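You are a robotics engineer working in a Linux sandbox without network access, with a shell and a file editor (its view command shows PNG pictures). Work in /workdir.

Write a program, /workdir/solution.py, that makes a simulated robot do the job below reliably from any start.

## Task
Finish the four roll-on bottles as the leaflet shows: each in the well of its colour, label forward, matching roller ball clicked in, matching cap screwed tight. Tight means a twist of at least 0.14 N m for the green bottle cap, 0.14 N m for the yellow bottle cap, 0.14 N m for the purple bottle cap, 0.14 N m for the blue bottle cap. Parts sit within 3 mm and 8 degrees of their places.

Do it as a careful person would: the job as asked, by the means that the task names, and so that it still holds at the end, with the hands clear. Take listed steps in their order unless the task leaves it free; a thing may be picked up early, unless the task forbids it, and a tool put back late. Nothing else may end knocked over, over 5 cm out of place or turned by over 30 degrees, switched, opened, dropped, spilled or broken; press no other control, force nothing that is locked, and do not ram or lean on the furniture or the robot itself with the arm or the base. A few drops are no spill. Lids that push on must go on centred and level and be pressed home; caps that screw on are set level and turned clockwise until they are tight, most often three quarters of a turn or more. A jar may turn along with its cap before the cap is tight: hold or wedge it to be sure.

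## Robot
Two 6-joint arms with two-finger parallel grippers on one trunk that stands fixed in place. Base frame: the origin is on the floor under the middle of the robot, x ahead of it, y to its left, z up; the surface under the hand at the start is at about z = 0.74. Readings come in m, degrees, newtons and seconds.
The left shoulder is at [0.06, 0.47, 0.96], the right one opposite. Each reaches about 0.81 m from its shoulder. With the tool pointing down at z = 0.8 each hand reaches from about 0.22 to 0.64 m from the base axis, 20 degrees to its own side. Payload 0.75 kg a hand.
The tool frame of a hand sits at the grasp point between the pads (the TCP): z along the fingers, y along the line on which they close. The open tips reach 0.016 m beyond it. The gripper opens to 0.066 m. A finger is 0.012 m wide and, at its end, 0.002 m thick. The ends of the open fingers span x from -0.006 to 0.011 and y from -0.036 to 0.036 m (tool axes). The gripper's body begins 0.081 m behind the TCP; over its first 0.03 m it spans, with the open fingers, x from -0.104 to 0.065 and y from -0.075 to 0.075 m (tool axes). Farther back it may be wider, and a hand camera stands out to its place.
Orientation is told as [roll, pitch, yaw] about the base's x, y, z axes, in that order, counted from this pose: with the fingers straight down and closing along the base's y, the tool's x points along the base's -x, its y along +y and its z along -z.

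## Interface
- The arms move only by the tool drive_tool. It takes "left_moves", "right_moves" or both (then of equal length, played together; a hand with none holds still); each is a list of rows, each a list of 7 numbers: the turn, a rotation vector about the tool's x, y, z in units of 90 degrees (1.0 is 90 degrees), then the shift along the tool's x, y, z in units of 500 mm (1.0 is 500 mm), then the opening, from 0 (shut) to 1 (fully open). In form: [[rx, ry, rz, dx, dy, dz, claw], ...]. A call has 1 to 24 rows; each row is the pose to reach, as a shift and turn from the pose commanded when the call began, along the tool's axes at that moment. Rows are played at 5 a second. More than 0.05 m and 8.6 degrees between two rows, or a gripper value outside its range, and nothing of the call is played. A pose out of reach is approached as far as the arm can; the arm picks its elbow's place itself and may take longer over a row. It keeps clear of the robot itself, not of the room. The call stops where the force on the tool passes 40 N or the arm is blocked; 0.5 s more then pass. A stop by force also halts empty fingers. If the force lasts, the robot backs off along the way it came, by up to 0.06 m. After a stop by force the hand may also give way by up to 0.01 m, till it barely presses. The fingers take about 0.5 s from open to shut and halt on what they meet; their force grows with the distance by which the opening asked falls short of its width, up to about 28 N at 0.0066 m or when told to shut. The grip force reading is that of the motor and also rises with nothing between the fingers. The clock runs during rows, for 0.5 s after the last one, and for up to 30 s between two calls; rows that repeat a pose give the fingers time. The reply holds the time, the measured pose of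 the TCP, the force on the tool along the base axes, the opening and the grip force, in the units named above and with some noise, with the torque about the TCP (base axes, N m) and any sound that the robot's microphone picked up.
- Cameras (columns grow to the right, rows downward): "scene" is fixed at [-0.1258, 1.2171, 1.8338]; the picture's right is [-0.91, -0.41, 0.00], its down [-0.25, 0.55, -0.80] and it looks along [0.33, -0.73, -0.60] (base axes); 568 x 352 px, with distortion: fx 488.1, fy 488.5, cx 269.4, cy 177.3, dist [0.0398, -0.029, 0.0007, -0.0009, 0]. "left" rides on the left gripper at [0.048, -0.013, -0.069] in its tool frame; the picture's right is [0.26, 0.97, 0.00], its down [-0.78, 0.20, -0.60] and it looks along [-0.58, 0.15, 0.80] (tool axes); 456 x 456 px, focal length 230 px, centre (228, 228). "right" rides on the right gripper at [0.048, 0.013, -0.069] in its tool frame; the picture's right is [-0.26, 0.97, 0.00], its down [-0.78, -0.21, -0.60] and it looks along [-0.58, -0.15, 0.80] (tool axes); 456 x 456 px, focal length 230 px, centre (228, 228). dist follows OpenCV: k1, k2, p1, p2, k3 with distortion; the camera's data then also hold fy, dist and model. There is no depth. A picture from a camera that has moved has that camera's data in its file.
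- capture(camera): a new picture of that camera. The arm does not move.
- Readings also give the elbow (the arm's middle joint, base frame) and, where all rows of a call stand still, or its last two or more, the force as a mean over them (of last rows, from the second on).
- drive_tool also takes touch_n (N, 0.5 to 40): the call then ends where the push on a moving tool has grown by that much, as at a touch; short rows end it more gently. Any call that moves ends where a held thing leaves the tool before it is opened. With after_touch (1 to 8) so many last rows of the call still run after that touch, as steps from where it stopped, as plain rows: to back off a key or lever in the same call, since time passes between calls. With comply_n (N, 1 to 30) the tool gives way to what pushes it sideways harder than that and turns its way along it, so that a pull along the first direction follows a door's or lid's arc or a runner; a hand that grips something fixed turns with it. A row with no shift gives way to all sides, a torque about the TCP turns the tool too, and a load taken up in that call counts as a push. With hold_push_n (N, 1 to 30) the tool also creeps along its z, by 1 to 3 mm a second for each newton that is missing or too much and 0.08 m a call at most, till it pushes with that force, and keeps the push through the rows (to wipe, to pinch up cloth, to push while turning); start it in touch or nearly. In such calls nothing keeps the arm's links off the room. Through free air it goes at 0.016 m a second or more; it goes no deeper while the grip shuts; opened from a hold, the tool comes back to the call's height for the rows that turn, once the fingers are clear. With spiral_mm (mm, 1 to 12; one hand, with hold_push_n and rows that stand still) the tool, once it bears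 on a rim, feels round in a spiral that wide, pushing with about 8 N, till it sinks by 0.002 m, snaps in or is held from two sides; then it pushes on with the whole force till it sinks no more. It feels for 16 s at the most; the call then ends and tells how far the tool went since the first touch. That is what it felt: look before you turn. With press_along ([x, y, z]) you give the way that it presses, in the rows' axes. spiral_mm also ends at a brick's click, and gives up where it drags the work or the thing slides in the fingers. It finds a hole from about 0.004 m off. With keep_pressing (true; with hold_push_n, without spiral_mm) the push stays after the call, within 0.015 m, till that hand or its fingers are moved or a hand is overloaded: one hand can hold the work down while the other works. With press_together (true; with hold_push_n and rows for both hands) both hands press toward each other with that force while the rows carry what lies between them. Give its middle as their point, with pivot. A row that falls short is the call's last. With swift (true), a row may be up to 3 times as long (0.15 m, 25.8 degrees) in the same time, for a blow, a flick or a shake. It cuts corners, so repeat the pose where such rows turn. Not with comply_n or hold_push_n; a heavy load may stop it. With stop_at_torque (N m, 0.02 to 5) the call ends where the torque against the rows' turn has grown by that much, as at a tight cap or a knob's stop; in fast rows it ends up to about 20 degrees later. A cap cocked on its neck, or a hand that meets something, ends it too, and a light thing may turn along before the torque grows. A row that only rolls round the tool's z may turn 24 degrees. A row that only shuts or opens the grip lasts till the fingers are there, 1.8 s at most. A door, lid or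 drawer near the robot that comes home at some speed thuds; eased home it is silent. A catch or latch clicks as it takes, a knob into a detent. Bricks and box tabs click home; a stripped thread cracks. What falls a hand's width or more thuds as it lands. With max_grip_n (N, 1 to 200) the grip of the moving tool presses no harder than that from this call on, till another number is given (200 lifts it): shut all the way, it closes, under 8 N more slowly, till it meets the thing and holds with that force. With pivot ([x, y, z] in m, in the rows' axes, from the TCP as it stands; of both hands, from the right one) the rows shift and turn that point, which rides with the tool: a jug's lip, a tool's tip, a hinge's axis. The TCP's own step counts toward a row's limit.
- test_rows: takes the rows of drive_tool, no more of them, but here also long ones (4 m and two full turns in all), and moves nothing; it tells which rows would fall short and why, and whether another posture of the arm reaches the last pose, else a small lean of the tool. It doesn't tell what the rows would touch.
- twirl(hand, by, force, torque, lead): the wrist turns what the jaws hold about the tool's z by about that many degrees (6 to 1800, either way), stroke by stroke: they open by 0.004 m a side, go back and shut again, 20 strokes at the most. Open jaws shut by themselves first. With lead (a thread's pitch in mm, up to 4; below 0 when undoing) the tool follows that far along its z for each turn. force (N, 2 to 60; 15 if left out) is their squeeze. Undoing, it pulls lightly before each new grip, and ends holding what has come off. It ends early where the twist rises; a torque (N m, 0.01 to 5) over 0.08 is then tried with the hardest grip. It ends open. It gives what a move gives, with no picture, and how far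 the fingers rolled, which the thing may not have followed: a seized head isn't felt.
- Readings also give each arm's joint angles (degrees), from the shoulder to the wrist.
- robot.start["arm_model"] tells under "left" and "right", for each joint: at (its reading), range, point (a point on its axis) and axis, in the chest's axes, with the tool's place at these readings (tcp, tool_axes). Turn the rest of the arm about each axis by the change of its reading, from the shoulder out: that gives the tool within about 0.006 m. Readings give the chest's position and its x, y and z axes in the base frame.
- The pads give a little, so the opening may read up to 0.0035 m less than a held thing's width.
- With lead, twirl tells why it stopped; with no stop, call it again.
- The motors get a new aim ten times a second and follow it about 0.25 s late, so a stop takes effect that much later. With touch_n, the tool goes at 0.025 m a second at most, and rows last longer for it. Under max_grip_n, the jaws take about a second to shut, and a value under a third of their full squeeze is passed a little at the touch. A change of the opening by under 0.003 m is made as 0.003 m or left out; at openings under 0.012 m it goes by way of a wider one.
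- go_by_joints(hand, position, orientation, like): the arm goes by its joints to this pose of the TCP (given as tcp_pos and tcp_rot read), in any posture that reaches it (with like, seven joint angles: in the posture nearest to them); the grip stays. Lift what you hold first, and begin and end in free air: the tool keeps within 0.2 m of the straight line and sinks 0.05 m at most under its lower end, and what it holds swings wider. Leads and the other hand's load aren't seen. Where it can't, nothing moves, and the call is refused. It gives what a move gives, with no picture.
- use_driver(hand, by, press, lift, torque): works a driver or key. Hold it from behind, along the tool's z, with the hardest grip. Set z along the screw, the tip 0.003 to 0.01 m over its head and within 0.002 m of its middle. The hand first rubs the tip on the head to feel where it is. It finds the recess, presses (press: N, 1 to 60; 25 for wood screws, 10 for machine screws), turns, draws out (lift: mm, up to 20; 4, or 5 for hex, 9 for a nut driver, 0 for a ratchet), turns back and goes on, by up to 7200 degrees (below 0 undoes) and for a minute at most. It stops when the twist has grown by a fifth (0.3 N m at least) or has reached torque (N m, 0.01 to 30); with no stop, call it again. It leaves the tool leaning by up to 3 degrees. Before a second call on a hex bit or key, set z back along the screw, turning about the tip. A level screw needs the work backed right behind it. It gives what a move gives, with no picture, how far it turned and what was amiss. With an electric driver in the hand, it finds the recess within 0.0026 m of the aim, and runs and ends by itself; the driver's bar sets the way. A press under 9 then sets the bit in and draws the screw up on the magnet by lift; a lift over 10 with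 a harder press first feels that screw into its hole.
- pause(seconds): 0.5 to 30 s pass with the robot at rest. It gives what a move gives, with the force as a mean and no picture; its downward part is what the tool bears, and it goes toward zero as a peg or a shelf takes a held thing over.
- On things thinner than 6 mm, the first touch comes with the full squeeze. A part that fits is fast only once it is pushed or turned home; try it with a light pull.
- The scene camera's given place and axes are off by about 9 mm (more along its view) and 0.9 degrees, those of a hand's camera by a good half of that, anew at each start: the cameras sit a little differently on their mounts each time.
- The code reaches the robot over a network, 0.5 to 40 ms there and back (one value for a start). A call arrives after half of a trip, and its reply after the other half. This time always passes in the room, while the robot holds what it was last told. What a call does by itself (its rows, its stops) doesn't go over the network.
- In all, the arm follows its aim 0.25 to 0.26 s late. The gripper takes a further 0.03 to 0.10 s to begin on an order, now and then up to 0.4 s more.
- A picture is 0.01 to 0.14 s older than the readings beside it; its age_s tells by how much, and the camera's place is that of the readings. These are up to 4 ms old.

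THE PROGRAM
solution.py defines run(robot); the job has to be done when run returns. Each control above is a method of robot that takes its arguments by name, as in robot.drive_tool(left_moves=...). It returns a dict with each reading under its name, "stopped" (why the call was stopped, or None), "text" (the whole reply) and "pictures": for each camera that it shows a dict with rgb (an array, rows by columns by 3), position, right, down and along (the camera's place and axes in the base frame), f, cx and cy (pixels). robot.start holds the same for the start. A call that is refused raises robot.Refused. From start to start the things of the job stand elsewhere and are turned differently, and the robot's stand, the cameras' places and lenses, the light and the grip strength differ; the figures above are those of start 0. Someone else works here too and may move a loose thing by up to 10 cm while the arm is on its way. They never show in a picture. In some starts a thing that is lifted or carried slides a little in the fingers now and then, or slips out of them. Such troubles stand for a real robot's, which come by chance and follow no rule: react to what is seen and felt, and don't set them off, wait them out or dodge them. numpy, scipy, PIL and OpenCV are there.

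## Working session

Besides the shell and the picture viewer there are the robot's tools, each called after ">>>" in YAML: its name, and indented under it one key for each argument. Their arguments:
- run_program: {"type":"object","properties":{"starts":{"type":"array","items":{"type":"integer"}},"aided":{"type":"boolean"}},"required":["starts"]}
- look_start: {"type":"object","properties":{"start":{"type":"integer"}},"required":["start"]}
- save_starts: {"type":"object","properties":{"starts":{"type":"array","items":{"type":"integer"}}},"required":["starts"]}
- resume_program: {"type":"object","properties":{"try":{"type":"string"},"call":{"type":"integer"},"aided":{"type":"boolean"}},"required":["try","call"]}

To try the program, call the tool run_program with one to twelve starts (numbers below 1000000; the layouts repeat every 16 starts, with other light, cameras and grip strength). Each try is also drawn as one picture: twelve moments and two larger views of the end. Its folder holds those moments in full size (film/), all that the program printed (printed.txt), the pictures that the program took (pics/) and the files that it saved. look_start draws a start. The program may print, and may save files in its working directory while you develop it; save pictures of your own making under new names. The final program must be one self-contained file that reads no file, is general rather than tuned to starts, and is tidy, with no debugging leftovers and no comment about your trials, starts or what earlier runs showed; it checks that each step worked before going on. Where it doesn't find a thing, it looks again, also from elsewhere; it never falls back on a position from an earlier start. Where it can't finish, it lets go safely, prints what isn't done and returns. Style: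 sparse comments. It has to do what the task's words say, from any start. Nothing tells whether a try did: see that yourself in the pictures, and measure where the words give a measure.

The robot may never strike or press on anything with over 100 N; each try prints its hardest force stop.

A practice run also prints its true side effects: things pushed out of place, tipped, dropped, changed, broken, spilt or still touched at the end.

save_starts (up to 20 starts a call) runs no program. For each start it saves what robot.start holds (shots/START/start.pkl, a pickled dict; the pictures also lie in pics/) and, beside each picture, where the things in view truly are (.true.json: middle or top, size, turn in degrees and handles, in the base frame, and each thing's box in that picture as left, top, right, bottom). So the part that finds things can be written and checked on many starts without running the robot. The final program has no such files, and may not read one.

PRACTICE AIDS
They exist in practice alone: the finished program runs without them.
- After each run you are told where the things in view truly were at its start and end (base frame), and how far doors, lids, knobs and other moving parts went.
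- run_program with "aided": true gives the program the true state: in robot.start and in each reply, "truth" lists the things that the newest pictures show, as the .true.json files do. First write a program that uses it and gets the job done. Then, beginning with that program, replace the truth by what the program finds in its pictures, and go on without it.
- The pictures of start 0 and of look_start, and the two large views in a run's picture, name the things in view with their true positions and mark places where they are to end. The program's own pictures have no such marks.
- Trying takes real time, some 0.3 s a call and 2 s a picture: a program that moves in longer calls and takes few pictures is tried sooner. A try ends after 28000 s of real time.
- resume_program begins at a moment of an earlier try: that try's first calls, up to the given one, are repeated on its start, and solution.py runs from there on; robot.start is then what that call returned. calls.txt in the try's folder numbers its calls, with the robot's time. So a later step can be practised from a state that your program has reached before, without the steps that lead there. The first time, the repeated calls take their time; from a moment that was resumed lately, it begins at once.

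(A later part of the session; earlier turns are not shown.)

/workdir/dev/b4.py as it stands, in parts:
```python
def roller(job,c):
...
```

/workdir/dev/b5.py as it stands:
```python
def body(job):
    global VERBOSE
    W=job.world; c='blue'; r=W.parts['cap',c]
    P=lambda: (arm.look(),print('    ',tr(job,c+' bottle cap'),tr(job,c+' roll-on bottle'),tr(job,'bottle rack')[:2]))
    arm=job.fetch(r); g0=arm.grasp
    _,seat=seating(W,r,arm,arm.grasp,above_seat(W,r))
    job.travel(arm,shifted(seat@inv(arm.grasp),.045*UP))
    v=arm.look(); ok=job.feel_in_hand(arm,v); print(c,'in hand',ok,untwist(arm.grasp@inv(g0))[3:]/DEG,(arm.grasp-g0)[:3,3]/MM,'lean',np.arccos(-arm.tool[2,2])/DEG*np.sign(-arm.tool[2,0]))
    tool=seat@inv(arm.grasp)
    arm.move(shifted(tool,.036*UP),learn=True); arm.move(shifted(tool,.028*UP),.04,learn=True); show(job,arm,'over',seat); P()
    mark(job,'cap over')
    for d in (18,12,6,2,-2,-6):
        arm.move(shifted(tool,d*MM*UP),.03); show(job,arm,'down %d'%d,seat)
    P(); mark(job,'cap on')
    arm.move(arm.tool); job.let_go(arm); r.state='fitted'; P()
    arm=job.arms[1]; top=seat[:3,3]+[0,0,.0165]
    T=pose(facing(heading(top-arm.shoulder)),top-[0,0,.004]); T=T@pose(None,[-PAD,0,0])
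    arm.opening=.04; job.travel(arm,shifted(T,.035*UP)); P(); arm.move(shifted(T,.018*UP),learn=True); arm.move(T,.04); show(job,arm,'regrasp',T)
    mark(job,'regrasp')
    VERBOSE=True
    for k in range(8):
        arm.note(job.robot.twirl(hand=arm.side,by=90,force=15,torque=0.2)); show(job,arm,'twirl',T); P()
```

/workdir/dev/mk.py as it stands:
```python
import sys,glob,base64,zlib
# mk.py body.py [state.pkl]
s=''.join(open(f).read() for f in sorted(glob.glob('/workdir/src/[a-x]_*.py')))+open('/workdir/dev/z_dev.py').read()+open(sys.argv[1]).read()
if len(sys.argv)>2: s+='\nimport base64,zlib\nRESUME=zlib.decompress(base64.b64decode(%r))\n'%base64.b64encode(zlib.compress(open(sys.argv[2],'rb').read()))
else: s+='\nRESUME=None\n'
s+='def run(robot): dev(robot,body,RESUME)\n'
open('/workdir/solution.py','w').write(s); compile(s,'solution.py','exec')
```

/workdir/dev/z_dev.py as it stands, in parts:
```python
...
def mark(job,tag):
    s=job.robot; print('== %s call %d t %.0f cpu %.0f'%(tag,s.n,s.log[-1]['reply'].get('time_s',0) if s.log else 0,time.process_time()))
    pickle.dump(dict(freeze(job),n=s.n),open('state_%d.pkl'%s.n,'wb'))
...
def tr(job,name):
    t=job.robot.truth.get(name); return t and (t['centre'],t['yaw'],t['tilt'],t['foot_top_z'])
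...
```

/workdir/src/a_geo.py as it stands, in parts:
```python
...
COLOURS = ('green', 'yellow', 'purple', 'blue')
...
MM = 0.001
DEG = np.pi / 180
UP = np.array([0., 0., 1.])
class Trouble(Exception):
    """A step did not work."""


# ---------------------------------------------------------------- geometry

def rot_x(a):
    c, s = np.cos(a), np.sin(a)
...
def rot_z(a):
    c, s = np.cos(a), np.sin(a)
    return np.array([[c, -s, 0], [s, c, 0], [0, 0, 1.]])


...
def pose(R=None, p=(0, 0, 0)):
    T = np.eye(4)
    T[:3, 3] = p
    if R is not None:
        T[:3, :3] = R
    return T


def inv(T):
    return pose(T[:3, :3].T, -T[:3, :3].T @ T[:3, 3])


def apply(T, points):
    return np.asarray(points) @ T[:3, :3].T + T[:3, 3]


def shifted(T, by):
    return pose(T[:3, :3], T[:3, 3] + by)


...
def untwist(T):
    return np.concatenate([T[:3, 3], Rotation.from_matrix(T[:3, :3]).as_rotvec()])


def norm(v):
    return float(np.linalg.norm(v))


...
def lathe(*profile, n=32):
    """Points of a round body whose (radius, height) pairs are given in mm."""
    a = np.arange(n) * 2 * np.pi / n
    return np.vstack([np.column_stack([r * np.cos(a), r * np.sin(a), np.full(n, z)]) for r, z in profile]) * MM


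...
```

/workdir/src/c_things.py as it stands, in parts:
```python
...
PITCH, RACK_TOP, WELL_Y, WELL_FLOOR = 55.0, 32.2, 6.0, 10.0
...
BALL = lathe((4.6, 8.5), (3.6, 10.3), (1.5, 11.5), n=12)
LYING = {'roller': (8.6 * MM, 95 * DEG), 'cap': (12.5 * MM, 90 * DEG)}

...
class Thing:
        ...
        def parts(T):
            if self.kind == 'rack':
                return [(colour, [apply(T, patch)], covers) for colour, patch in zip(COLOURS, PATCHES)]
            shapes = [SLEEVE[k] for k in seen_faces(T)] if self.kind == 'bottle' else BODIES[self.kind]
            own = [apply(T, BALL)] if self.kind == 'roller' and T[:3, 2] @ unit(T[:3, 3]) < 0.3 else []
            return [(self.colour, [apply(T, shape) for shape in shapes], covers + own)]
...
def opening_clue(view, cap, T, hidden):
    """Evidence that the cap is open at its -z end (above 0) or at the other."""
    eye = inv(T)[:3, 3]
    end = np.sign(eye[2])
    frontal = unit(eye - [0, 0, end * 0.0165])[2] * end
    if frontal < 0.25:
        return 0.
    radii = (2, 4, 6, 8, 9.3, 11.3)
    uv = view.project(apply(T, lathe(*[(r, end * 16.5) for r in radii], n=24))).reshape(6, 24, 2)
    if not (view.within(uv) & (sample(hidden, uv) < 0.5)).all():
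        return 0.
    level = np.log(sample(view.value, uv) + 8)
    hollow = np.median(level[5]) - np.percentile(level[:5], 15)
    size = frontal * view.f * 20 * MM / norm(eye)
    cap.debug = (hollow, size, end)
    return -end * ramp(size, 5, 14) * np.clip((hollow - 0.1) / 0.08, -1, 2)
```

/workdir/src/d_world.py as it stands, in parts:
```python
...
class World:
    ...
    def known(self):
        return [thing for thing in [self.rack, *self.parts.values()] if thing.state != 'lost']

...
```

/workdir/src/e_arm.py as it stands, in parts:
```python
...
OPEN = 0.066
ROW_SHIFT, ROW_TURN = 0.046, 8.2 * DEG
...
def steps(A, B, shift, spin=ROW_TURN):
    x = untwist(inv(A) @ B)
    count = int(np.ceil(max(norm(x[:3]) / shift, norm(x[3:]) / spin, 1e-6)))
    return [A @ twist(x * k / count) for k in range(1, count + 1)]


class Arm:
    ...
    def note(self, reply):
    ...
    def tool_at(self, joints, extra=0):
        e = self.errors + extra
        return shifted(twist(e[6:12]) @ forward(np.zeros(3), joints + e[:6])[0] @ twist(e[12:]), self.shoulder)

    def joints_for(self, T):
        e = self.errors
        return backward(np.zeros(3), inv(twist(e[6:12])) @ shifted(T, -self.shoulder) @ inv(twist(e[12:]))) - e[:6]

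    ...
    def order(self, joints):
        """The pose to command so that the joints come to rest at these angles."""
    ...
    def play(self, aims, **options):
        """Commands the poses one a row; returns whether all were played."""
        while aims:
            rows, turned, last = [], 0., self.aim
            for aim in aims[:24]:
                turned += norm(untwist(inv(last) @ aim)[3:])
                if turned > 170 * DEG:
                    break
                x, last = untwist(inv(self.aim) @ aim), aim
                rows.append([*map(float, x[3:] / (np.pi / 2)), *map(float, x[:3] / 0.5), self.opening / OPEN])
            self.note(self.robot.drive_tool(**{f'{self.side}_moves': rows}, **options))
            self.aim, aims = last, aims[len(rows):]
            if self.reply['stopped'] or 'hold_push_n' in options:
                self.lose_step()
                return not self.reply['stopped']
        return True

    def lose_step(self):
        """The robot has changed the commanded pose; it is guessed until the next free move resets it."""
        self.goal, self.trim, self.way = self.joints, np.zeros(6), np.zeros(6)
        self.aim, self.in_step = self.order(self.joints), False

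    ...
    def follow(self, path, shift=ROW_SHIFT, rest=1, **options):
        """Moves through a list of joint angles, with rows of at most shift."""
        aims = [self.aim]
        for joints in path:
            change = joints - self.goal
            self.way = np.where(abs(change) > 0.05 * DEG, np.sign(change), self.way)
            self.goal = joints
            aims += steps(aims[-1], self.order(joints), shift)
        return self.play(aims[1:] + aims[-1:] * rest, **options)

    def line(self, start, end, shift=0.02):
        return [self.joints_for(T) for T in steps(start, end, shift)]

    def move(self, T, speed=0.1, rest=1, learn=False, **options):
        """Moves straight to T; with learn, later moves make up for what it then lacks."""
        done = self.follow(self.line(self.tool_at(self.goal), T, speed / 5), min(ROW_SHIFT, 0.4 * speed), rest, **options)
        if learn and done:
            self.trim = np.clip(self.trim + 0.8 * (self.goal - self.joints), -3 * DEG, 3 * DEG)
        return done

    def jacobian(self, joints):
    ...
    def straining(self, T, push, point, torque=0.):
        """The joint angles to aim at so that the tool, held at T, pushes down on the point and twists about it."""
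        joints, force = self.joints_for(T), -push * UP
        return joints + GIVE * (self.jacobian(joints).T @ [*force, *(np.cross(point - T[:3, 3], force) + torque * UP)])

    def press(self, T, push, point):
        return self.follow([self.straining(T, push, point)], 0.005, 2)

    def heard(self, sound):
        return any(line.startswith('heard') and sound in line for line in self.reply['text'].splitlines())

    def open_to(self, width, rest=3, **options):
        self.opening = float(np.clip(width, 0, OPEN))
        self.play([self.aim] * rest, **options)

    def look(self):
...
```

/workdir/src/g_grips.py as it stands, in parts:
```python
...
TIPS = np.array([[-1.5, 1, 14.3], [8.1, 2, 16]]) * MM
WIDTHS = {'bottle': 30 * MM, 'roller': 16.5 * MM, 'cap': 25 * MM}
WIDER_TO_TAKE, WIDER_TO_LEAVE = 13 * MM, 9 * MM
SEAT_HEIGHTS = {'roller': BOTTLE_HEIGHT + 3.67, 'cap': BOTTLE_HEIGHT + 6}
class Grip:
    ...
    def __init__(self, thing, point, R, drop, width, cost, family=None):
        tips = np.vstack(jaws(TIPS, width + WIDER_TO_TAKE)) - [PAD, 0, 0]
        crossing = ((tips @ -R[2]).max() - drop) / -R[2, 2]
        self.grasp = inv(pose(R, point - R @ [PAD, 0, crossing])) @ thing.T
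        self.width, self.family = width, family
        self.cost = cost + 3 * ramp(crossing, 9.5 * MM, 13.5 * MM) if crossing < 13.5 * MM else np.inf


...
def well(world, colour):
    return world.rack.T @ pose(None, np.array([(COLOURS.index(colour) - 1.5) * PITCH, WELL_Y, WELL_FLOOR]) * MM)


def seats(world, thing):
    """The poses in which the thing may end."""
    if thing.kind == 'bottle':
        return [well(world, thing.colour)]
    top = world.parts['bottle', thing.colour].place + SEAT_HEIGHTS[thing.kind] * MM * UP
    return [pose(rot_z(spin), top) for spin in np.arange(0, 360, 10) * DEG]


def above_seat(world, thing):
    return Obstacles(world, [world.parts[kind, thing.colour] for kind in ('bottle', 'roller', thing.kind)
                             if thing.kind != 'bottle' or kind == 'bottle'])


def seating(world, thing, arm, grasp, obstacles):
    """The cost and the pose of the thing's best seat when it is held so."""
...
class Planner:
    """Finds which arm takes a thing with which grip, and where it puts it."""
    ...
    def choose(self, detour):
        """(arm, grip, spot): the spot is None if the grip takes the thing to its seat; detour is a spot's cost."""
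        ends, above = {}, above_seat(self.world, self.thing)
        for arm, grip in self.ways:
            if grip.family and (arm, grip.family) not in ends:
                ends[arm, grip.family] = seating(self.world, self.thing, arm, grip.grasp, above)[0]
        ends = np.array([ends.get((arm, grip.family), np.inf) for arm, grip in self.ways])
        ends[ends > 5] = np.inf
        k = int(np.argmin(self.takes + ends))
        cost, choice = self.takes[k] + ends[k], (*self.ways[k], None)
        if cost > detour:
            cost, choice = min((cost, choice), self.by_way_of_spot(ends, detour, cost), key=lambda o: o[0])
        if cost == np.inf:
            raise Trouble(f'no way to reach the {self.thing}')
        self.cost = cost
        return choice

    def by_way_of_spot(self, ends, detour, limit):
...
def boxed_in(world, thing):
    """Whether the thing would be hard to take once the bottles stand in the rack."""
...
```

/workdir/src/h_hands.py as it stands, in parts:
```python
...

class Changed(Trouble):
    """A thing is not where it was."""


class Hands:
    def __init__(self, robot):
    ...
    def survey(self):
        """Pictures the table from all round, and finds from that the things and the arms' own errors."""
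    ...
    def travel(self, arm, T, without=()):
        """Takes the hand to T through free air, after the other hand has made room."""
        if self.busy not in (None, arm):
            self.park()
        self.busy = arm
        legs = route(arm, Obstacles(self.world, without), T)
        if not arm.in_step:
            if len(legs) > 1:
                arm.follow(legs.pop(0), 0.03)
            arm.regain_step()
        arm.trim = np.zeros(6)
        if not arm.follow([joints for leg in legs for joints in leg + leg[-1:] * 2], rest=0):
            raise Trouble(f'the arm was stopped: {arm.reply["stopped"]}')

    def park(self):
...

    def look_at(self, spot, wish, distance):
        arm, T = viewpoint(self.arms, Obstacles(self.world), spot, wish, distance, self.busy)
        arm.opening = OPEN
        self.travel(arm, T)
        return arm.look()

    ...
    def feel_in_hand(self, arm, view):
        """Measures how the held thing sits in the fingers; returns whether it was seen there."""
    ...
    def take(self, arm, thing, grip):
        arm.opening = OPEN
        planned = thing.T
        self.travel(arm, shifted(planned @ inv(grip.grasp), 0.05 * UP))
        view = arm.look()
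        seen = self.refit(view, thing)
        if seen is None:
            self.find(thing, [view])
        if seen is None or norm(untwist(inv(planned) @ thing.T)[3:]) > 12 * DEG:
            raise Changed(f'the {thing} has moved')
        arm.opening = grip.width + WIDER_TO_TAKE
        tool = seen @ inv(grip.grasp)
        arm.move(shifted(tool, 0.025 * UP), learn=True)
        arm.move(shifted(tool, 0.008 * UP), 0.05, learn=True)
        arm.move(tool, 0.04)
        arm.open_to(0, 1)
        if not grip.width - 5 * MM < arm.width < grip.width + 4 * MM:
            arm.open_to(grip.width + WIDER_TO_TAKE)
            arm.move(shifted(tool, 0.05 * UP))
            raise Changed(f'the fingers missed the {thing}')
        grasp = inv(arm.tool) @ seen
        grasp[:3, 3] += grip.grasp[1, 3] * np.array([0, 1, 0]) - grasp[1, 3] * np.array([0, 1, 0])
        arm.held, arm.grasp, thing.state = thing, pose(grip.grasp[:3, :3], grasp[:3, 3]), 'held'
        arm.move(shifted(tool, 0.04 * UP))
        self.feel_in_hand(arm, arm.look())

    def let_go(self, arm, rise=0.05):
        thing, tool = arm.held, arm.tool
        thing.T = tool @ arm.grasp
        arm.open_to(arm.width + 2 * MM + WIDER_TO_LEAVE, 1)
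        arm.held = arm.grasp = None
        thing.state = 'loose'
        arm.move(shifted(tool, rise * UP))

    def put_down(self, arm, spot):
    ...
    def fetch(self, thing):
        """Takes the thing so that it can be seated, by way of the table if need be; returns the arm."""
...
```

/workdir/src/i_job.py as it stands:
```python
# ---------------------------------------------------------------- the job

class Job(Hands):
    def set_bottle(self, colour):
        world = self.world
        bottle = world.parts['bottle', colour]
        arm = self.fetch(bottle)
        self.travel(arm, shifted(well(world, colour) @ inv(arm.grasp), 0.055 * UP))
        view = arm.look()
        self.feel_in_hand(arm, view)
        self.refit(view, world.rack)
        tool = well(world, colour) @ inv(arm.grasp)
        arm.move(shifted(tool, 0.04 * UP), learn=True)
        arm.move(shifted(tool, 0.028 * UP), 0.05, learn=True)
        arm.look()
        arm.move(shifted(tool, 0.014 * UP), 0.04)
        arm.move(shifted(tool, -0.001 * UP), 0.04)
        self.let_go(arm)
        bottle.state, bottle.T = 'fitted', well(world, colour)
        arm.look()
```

View /workdir/v/a.png

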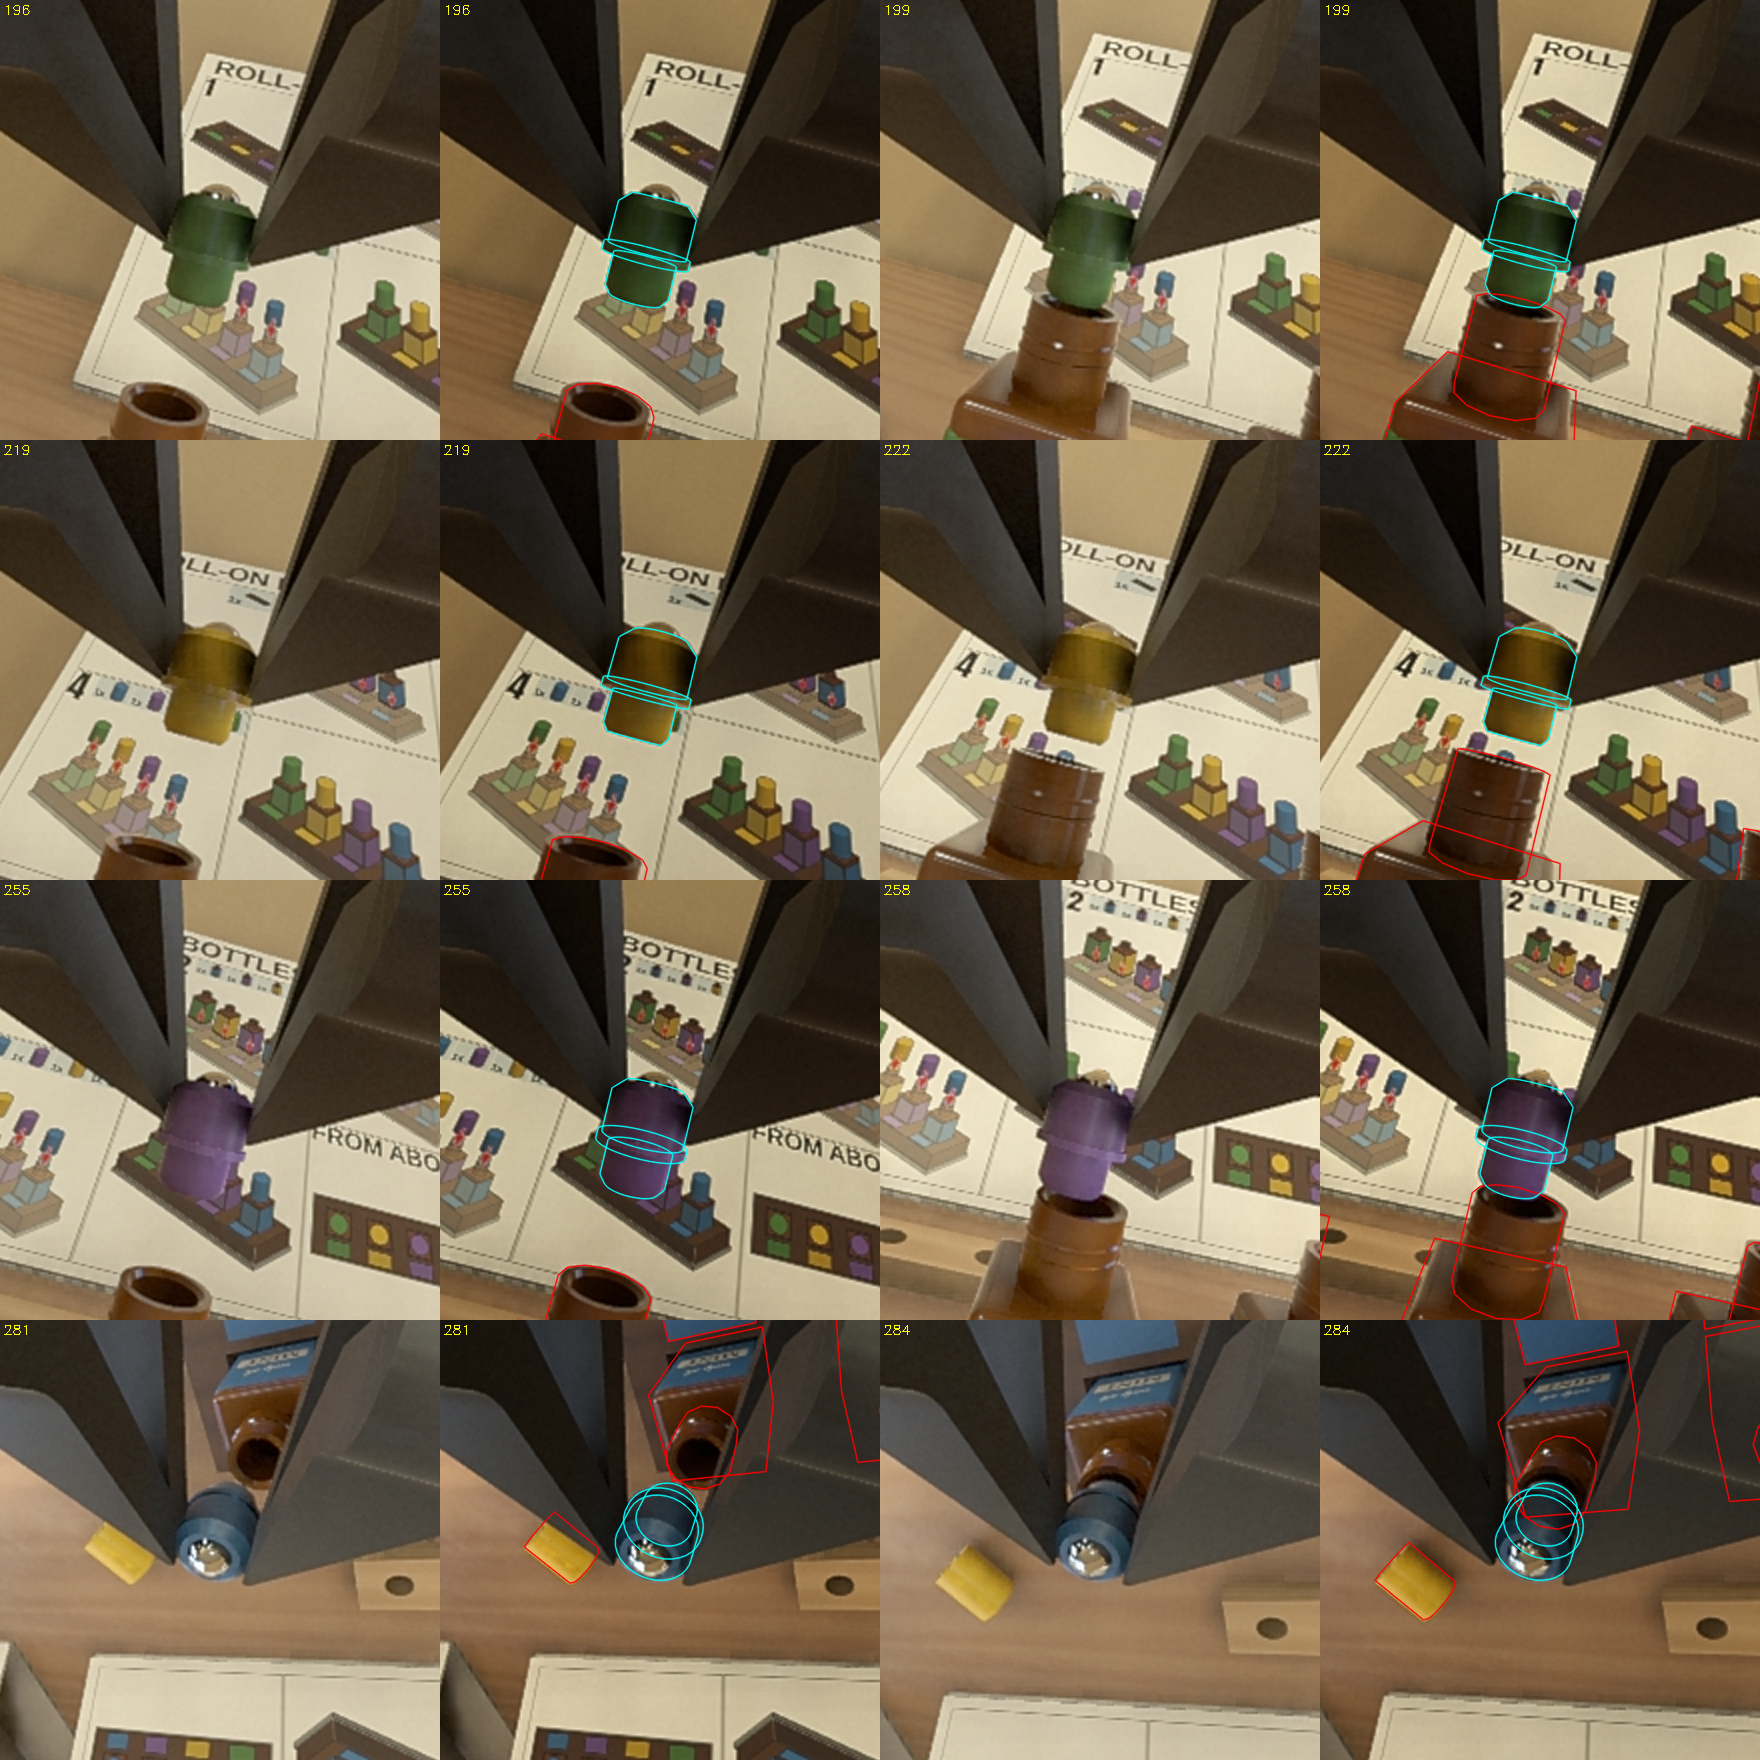

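```bash
cd /workdir; python3 - <<'E'
import re
def sub(f,a,b):
    s=open(f).read(); assert s.count(a)==1,(f,a,s.count(a)); open(f,'w').write(s.replace(a,b))
sub('src/a_geo.py','''    """A step did not work."""
''','''    """A step did not work."""


class Changed(Trouble):
    """A thing is not where it was."""
''')
sub('src/h_hands.py','''class Changed(Trouble):
    """A thing is not where it was."""


''','')
sub('src/c_things.py','    cap.debug = (hollow, size, end)\n','')
sub('src/g_grips.py','        self.cost = cost\n        return choice','        return choice')
sub('src/e_arm.py','''        """Commands the poses one a row; returns whether all were played."""''','''        """Commands the poses, one a row."""''')
sub('src/e_arm.py','''            if self.reply['stopped'] or 'hold_push_n' in options:
                self.lose_step()
                return not self.reply['stopped']
        return True
''','''            stopped = self.reply['stopped']
            if stopped:
                self.lose_step()
                self.note(self.robot.pause(seconds=1.))
            self.check_hold()
            if stopped:
                raise Trouble(f'the arm was stopped: {stopped}')

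    def check_hold(self):
        thing = self.held
        if thing and self.width < WIDTHS[thing.kind] - 6 * MM:
            thing.T, thing.state = self.tool @ self.grasp, 'lost'
            self.held = self.grasp = None
            raise Changed(f'the {thing} slipped out of the fingers')
''')
sub('src/e_arm.py','''        aims = [self.aim]
        for joints in path:
            change = joints - self.goal
            self.way = np.where(abs(change) > 0.05 * DEG, np.sign(change), self.way)
            self.goal = joints
            aims += steps(aims[-1], self.order(joints), shift)
        return self.play(''','''        aims, last = [self.aim], self.joints
        for joints in path:
            moves = abs(joints - last) > 0.04 * DEG
            self.way, last = np.where(moves, np.sign(joints - last), self.way), np.where(moves, joints, last)
            self.goal = joints
            aims += steps(aims[-1], self.order(joints), shift)
        self.play(''')
sub('src/e_arm.py','''        done = self.follow(self.line(self.tool_at(self.goal), T, speed / 5), min(ROW_SHIFT, 0.4 * speed), rest, **options)
        if learn and done:
            self.trim = np.clip(self.trim + 0.8 * (self.goal - self.joints), -3 * DEG, 3 * DEG)
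        return done
''','''        self.follow(self.line(self.tool_at(self.goal), T, speed / 5), min(ROW_SHIFT, 0.4 * speed), rest, **options)
        if learn:
            self.trim = np.clip(self.trim + 0.7 * (self.goal - self.joints), -3 * DEG, 3 * DEG)
''')
sub('src/e_arm.py','        return self.follow([self.straining(T, push, point)], 0.005, 2)','        self.follow([self.straining(T, push, point)], 0.005, 2)')
sub('src/g_grips.py',"WIDTHS = {'bottle': 30 * MM, 'roller': 16.5 * MM, 'cap': 25 * MM}\n",'')
sub('src/c_things.py',"LYING = {","WIDTHS = {'bottle': 30 * MM, 'roller': 16.5 * MM, 'cap': 25 * MM}\nLYING = {")
sub('src/h_hands.py','''        if not arm.follow([joints for leg in legs for joints in leg + leg[-1:] * 2], rest=0):
            raise Trouble(f'the arm was stopped: {arm.reply["stopped"]}')
''','''        arm.follow([joints for leg in legs for joints in leg + leg[-1:] * 2], rest=0)
''')
sub('src/h_hands.py','''        arm.opening = OPEN
        self.travel(arm, T)
''','''        if not arm.held:
            arm.opening = OPEN
        self.travel(arm, T)
''')
sub('src/h_hands.py','''        grasp = inv(arm.tool) @ seen
        grasp[:3, 3] += grip.grasp[1, 3] * np.array([0, 1, 0]) - grasp[1, 3] * np.array([0, 1, 0])
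        arm.held, arm.grasp, thing.state = thing, pose(grip.grasp[:3, :3], grasp[:3, 3]), 'held'
''','''        missed_by = (inv(arm.tool) @ seen - grip.grasp)[:3, 3]
        arm.held, arm.grasp, thing.state = thing, shifted(grip.grasp, missed_by * [1, 0, 1]), 'held'
''')
sub('src/h_hands.py','''        arm.open_to(arm.width + 2 * MM + WIDER_TO_LEAVE, 1)
        arm.held = arm.grasp = None
        thing.state = 'loose'
''','''        thing.state, arm.held, arm.grasp = 'loose', None, None
        arm.open_to(arm.width + 2 * MM + WIDER_TO_LEAVE, 1)
''')
open('src/i_job.py','w').write('''# ---------------------------------------------------------------- the job

ENTRY = {'bottle': (RACK_TOP - WELL_FLOOR) * MM, 'roller': 7.9 * MM, 'cap': 26 * MM}
SETTLED = np.array([1 * MM, 1 * MM, 0.7 * MM, 0.4 * DEG, 0.4 * DEG, 0.4 * DEG])
NUDGES = np.vstack([np.zeros((2, 3)), lathe((1.4, 0), n=6)[[0, 3, 1, 4, 2, 5]], lathe((2.6, 0), n=8)])


class Job(Hands):
    def make_room(self):
        """Moves parts into the open that the bottles would box in."""
        for thing in self.world.known():
            if thing.kind in LYING and boxed_in(self.world, thing):
                planner = Planner(self.world, thing)
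                _, choice = planner.by_way_of_spot(np.zeros(len(planner.ways)), 0, np.inf)
                if choice:
                    arm, grip, spot = choice
                    self.take(arm, thing, grip)
                    self.put_down(arm, spot)

    def hover(self, arm):
        """Holds the thing over its seat and measures both there; returns the seat."""
        world, thing = self.world, arm.held
        base = world.rack if thing.kind == 'bottle' else world.parts['bottle', thing.colour]
        for _ in range(4):
            grasp = arm.grasp
            cost, seat = seating(world, thing, arm, grasp, above_seat(world, thing))
            if cost > 9:
                break
            self.travel(arm, shifted(seat @ inv(grasp), (ENTRY[thing.kind] + 0.024) * UP))
            view = arm.look()
            self.feel_in_hand(arm, view)
            if norm(untwist(inv(grasp) @ arm.grasp)[3:]) < 4 * DEG:
                fit = world.fit(view, base, spread=SETTLED)
                if fit and fit.good > 0.6 and fit.seen > 40:
                    print('   local', thing, (apply(fit.pose @ inv(base.T), seat[:3, 3]) - seat[:3, 3]) / MM, fit.good, fit.seen)
                    return pose(seat[:3, :3], apply(fit.pose @ inv(base.T), seat[:3, 3]))
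                print('   no local', thing, fit and (fit.good, fit.seen))
                return seat
        raise Trouble(f'the {thing} sits askew in the fingers')

    def line_up(self, arm, seat):
        """Brings the held thing down to just above its opening, until it is right over it."""
        for gap in (16, 10, 6, 5, 4, 3.5, 3):
            arm.move(shifted(seat @ inv(arm.grasp), (ENTRY[arm.held.kind] + gap * MM) * UP), 0.04, learn=True)
            print('   gap', gap, (arm.tool @ arm.grasp - seat)[:3, 3] / MM - [0, 0, ENTRY[arm.held.kind] / MM + gap])
            if gap <= 6 and norm((arm.tool @ arm.grasp - seat)[:2, 3]) < 0.6 * MM:
                return

    def sink(self, arm, seat, heights):
        """Lowers the held thing through the heights (mm) until it is held up; returns how high it then is."""
        for height in heights:
            arm.move(shifted(seat @ inv(arm.grasp), height * MM * UP), 0.03)
            above = (arm.tool @ arm.grasp - seat)[2, 3]
            print('   sink', height, (arm.tool @ arm.grasp - seat)[:3, 3] / MM, arm.force)
            if above > (height + 3.2) * MM:
                break
        return above

    def wiggle(self, arm, seat, height):
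        tool = shifted(seat @ inv(arm.grasp), height * UP)
        path = [pose(rot_z(1.5 * DEG * np.sin(2.5 * a)) @ tool[:3, :3], tool[:3, 3] + rot_z(a)[:, 0] * (1 + a / 5) * MM)
                for a in np.arange(14) * np.pi / 4]
        arm.follow([arm.joints_for(T) for T in path + [tool]])
        print('   wiggle', (arm.tool @ arm.grasp - seat)[:3, 3] / MM, arm.force)

    def set_bottle(self, bottle):
        arm = self.fetch(bottle)
        for nudge in NUDGES[1:6]:
            seat = shifted(self.hover(arm), nudge)
            self.line_up(arm, seat)
            above = self.sink(arm, seat, (20, 16, 11, 5, 0))
            if above > 4 * MM:
                self.wiggle(arm, seat, above - 5 * MM)
                above = self.sink(arm, seat, [h for h in (20, 16, 11, 5, 0) if h * MM < above - 4 * MM])
            if above < 4 * MM:
                self.let_go(arm)
                bottle.state, bottle.T = 'fitted', well(self.world, bottle.colour)
                return
        raise Trouble(f'the {bottle} does not go into its well')

    def set_roller(self, roller):
        arm = self.fetch(roller)
        for nudge in NUDGES:
            seat = shifted(self.hover(arm), nudge)
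            self.line_up(arm, seat)
            arm.look()
            if self.sink(arm, seat, (7, 3, 0)) < 4.3 * MM:
                tool = arm.tool
                for push in (10, 14, 18, 22, 26, 30):
                    arm.press(tool, push, seat[:3, 3])
                    print('   press', push, (arm.tool @ arm.grasp - seat)[:3, 3] / MM, arm.force)
                    if arm.heard('snap'):
                        arm.move(arm.tool, 0.03)
                        self.let_go(arm)
                        roller.state, roller.T = 'fitted', seats(self.world, roller)[0]
                        return
        raise Trouble(f'the {roller} does not click in')

    def set_cap(self, cap):
        arm = self.fetch(cap)
        for nudge in NUDGES[:8]:
            seat = shifted(self.hover(arm), nudge)
            self.line_up(arm, seat)
            arm.look()
            if self.sink(arm, seat, (22, 17, 12, 7, 3, 0)) < 4 * MM:
                self.let_go(arm)
                cap.state, cap.T = 'fitted', seats(self.world, cap)[0]
                return
        raise Trouble(f'the {cap} does not go onto its bottle')
''')
open('dev/b6.py','w').write('''
def body(job):
    W=job.world
    job.survey(); mark(job,'survey')
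    for t in W.parts.values():
        if t.state=='lost': print('lost',t)
    job.make_room()
    for kind in ('bottle','roller','cap'):
        for c in COLOURS:
            t=W.parts[kind,c]
            getattr(job,'set_'+kind)(t); job.busy.look()
            print(t,tr(job,{'bottle':'%s roll-on bottle','cap':'%s bottle cap','roller':'%s roller ball insert'}[kind]%c))
            mark(job,str(t))
    job.park()
''')
E
python3 dev/mk.py dev/b6.py
```

```text
(no output)
```

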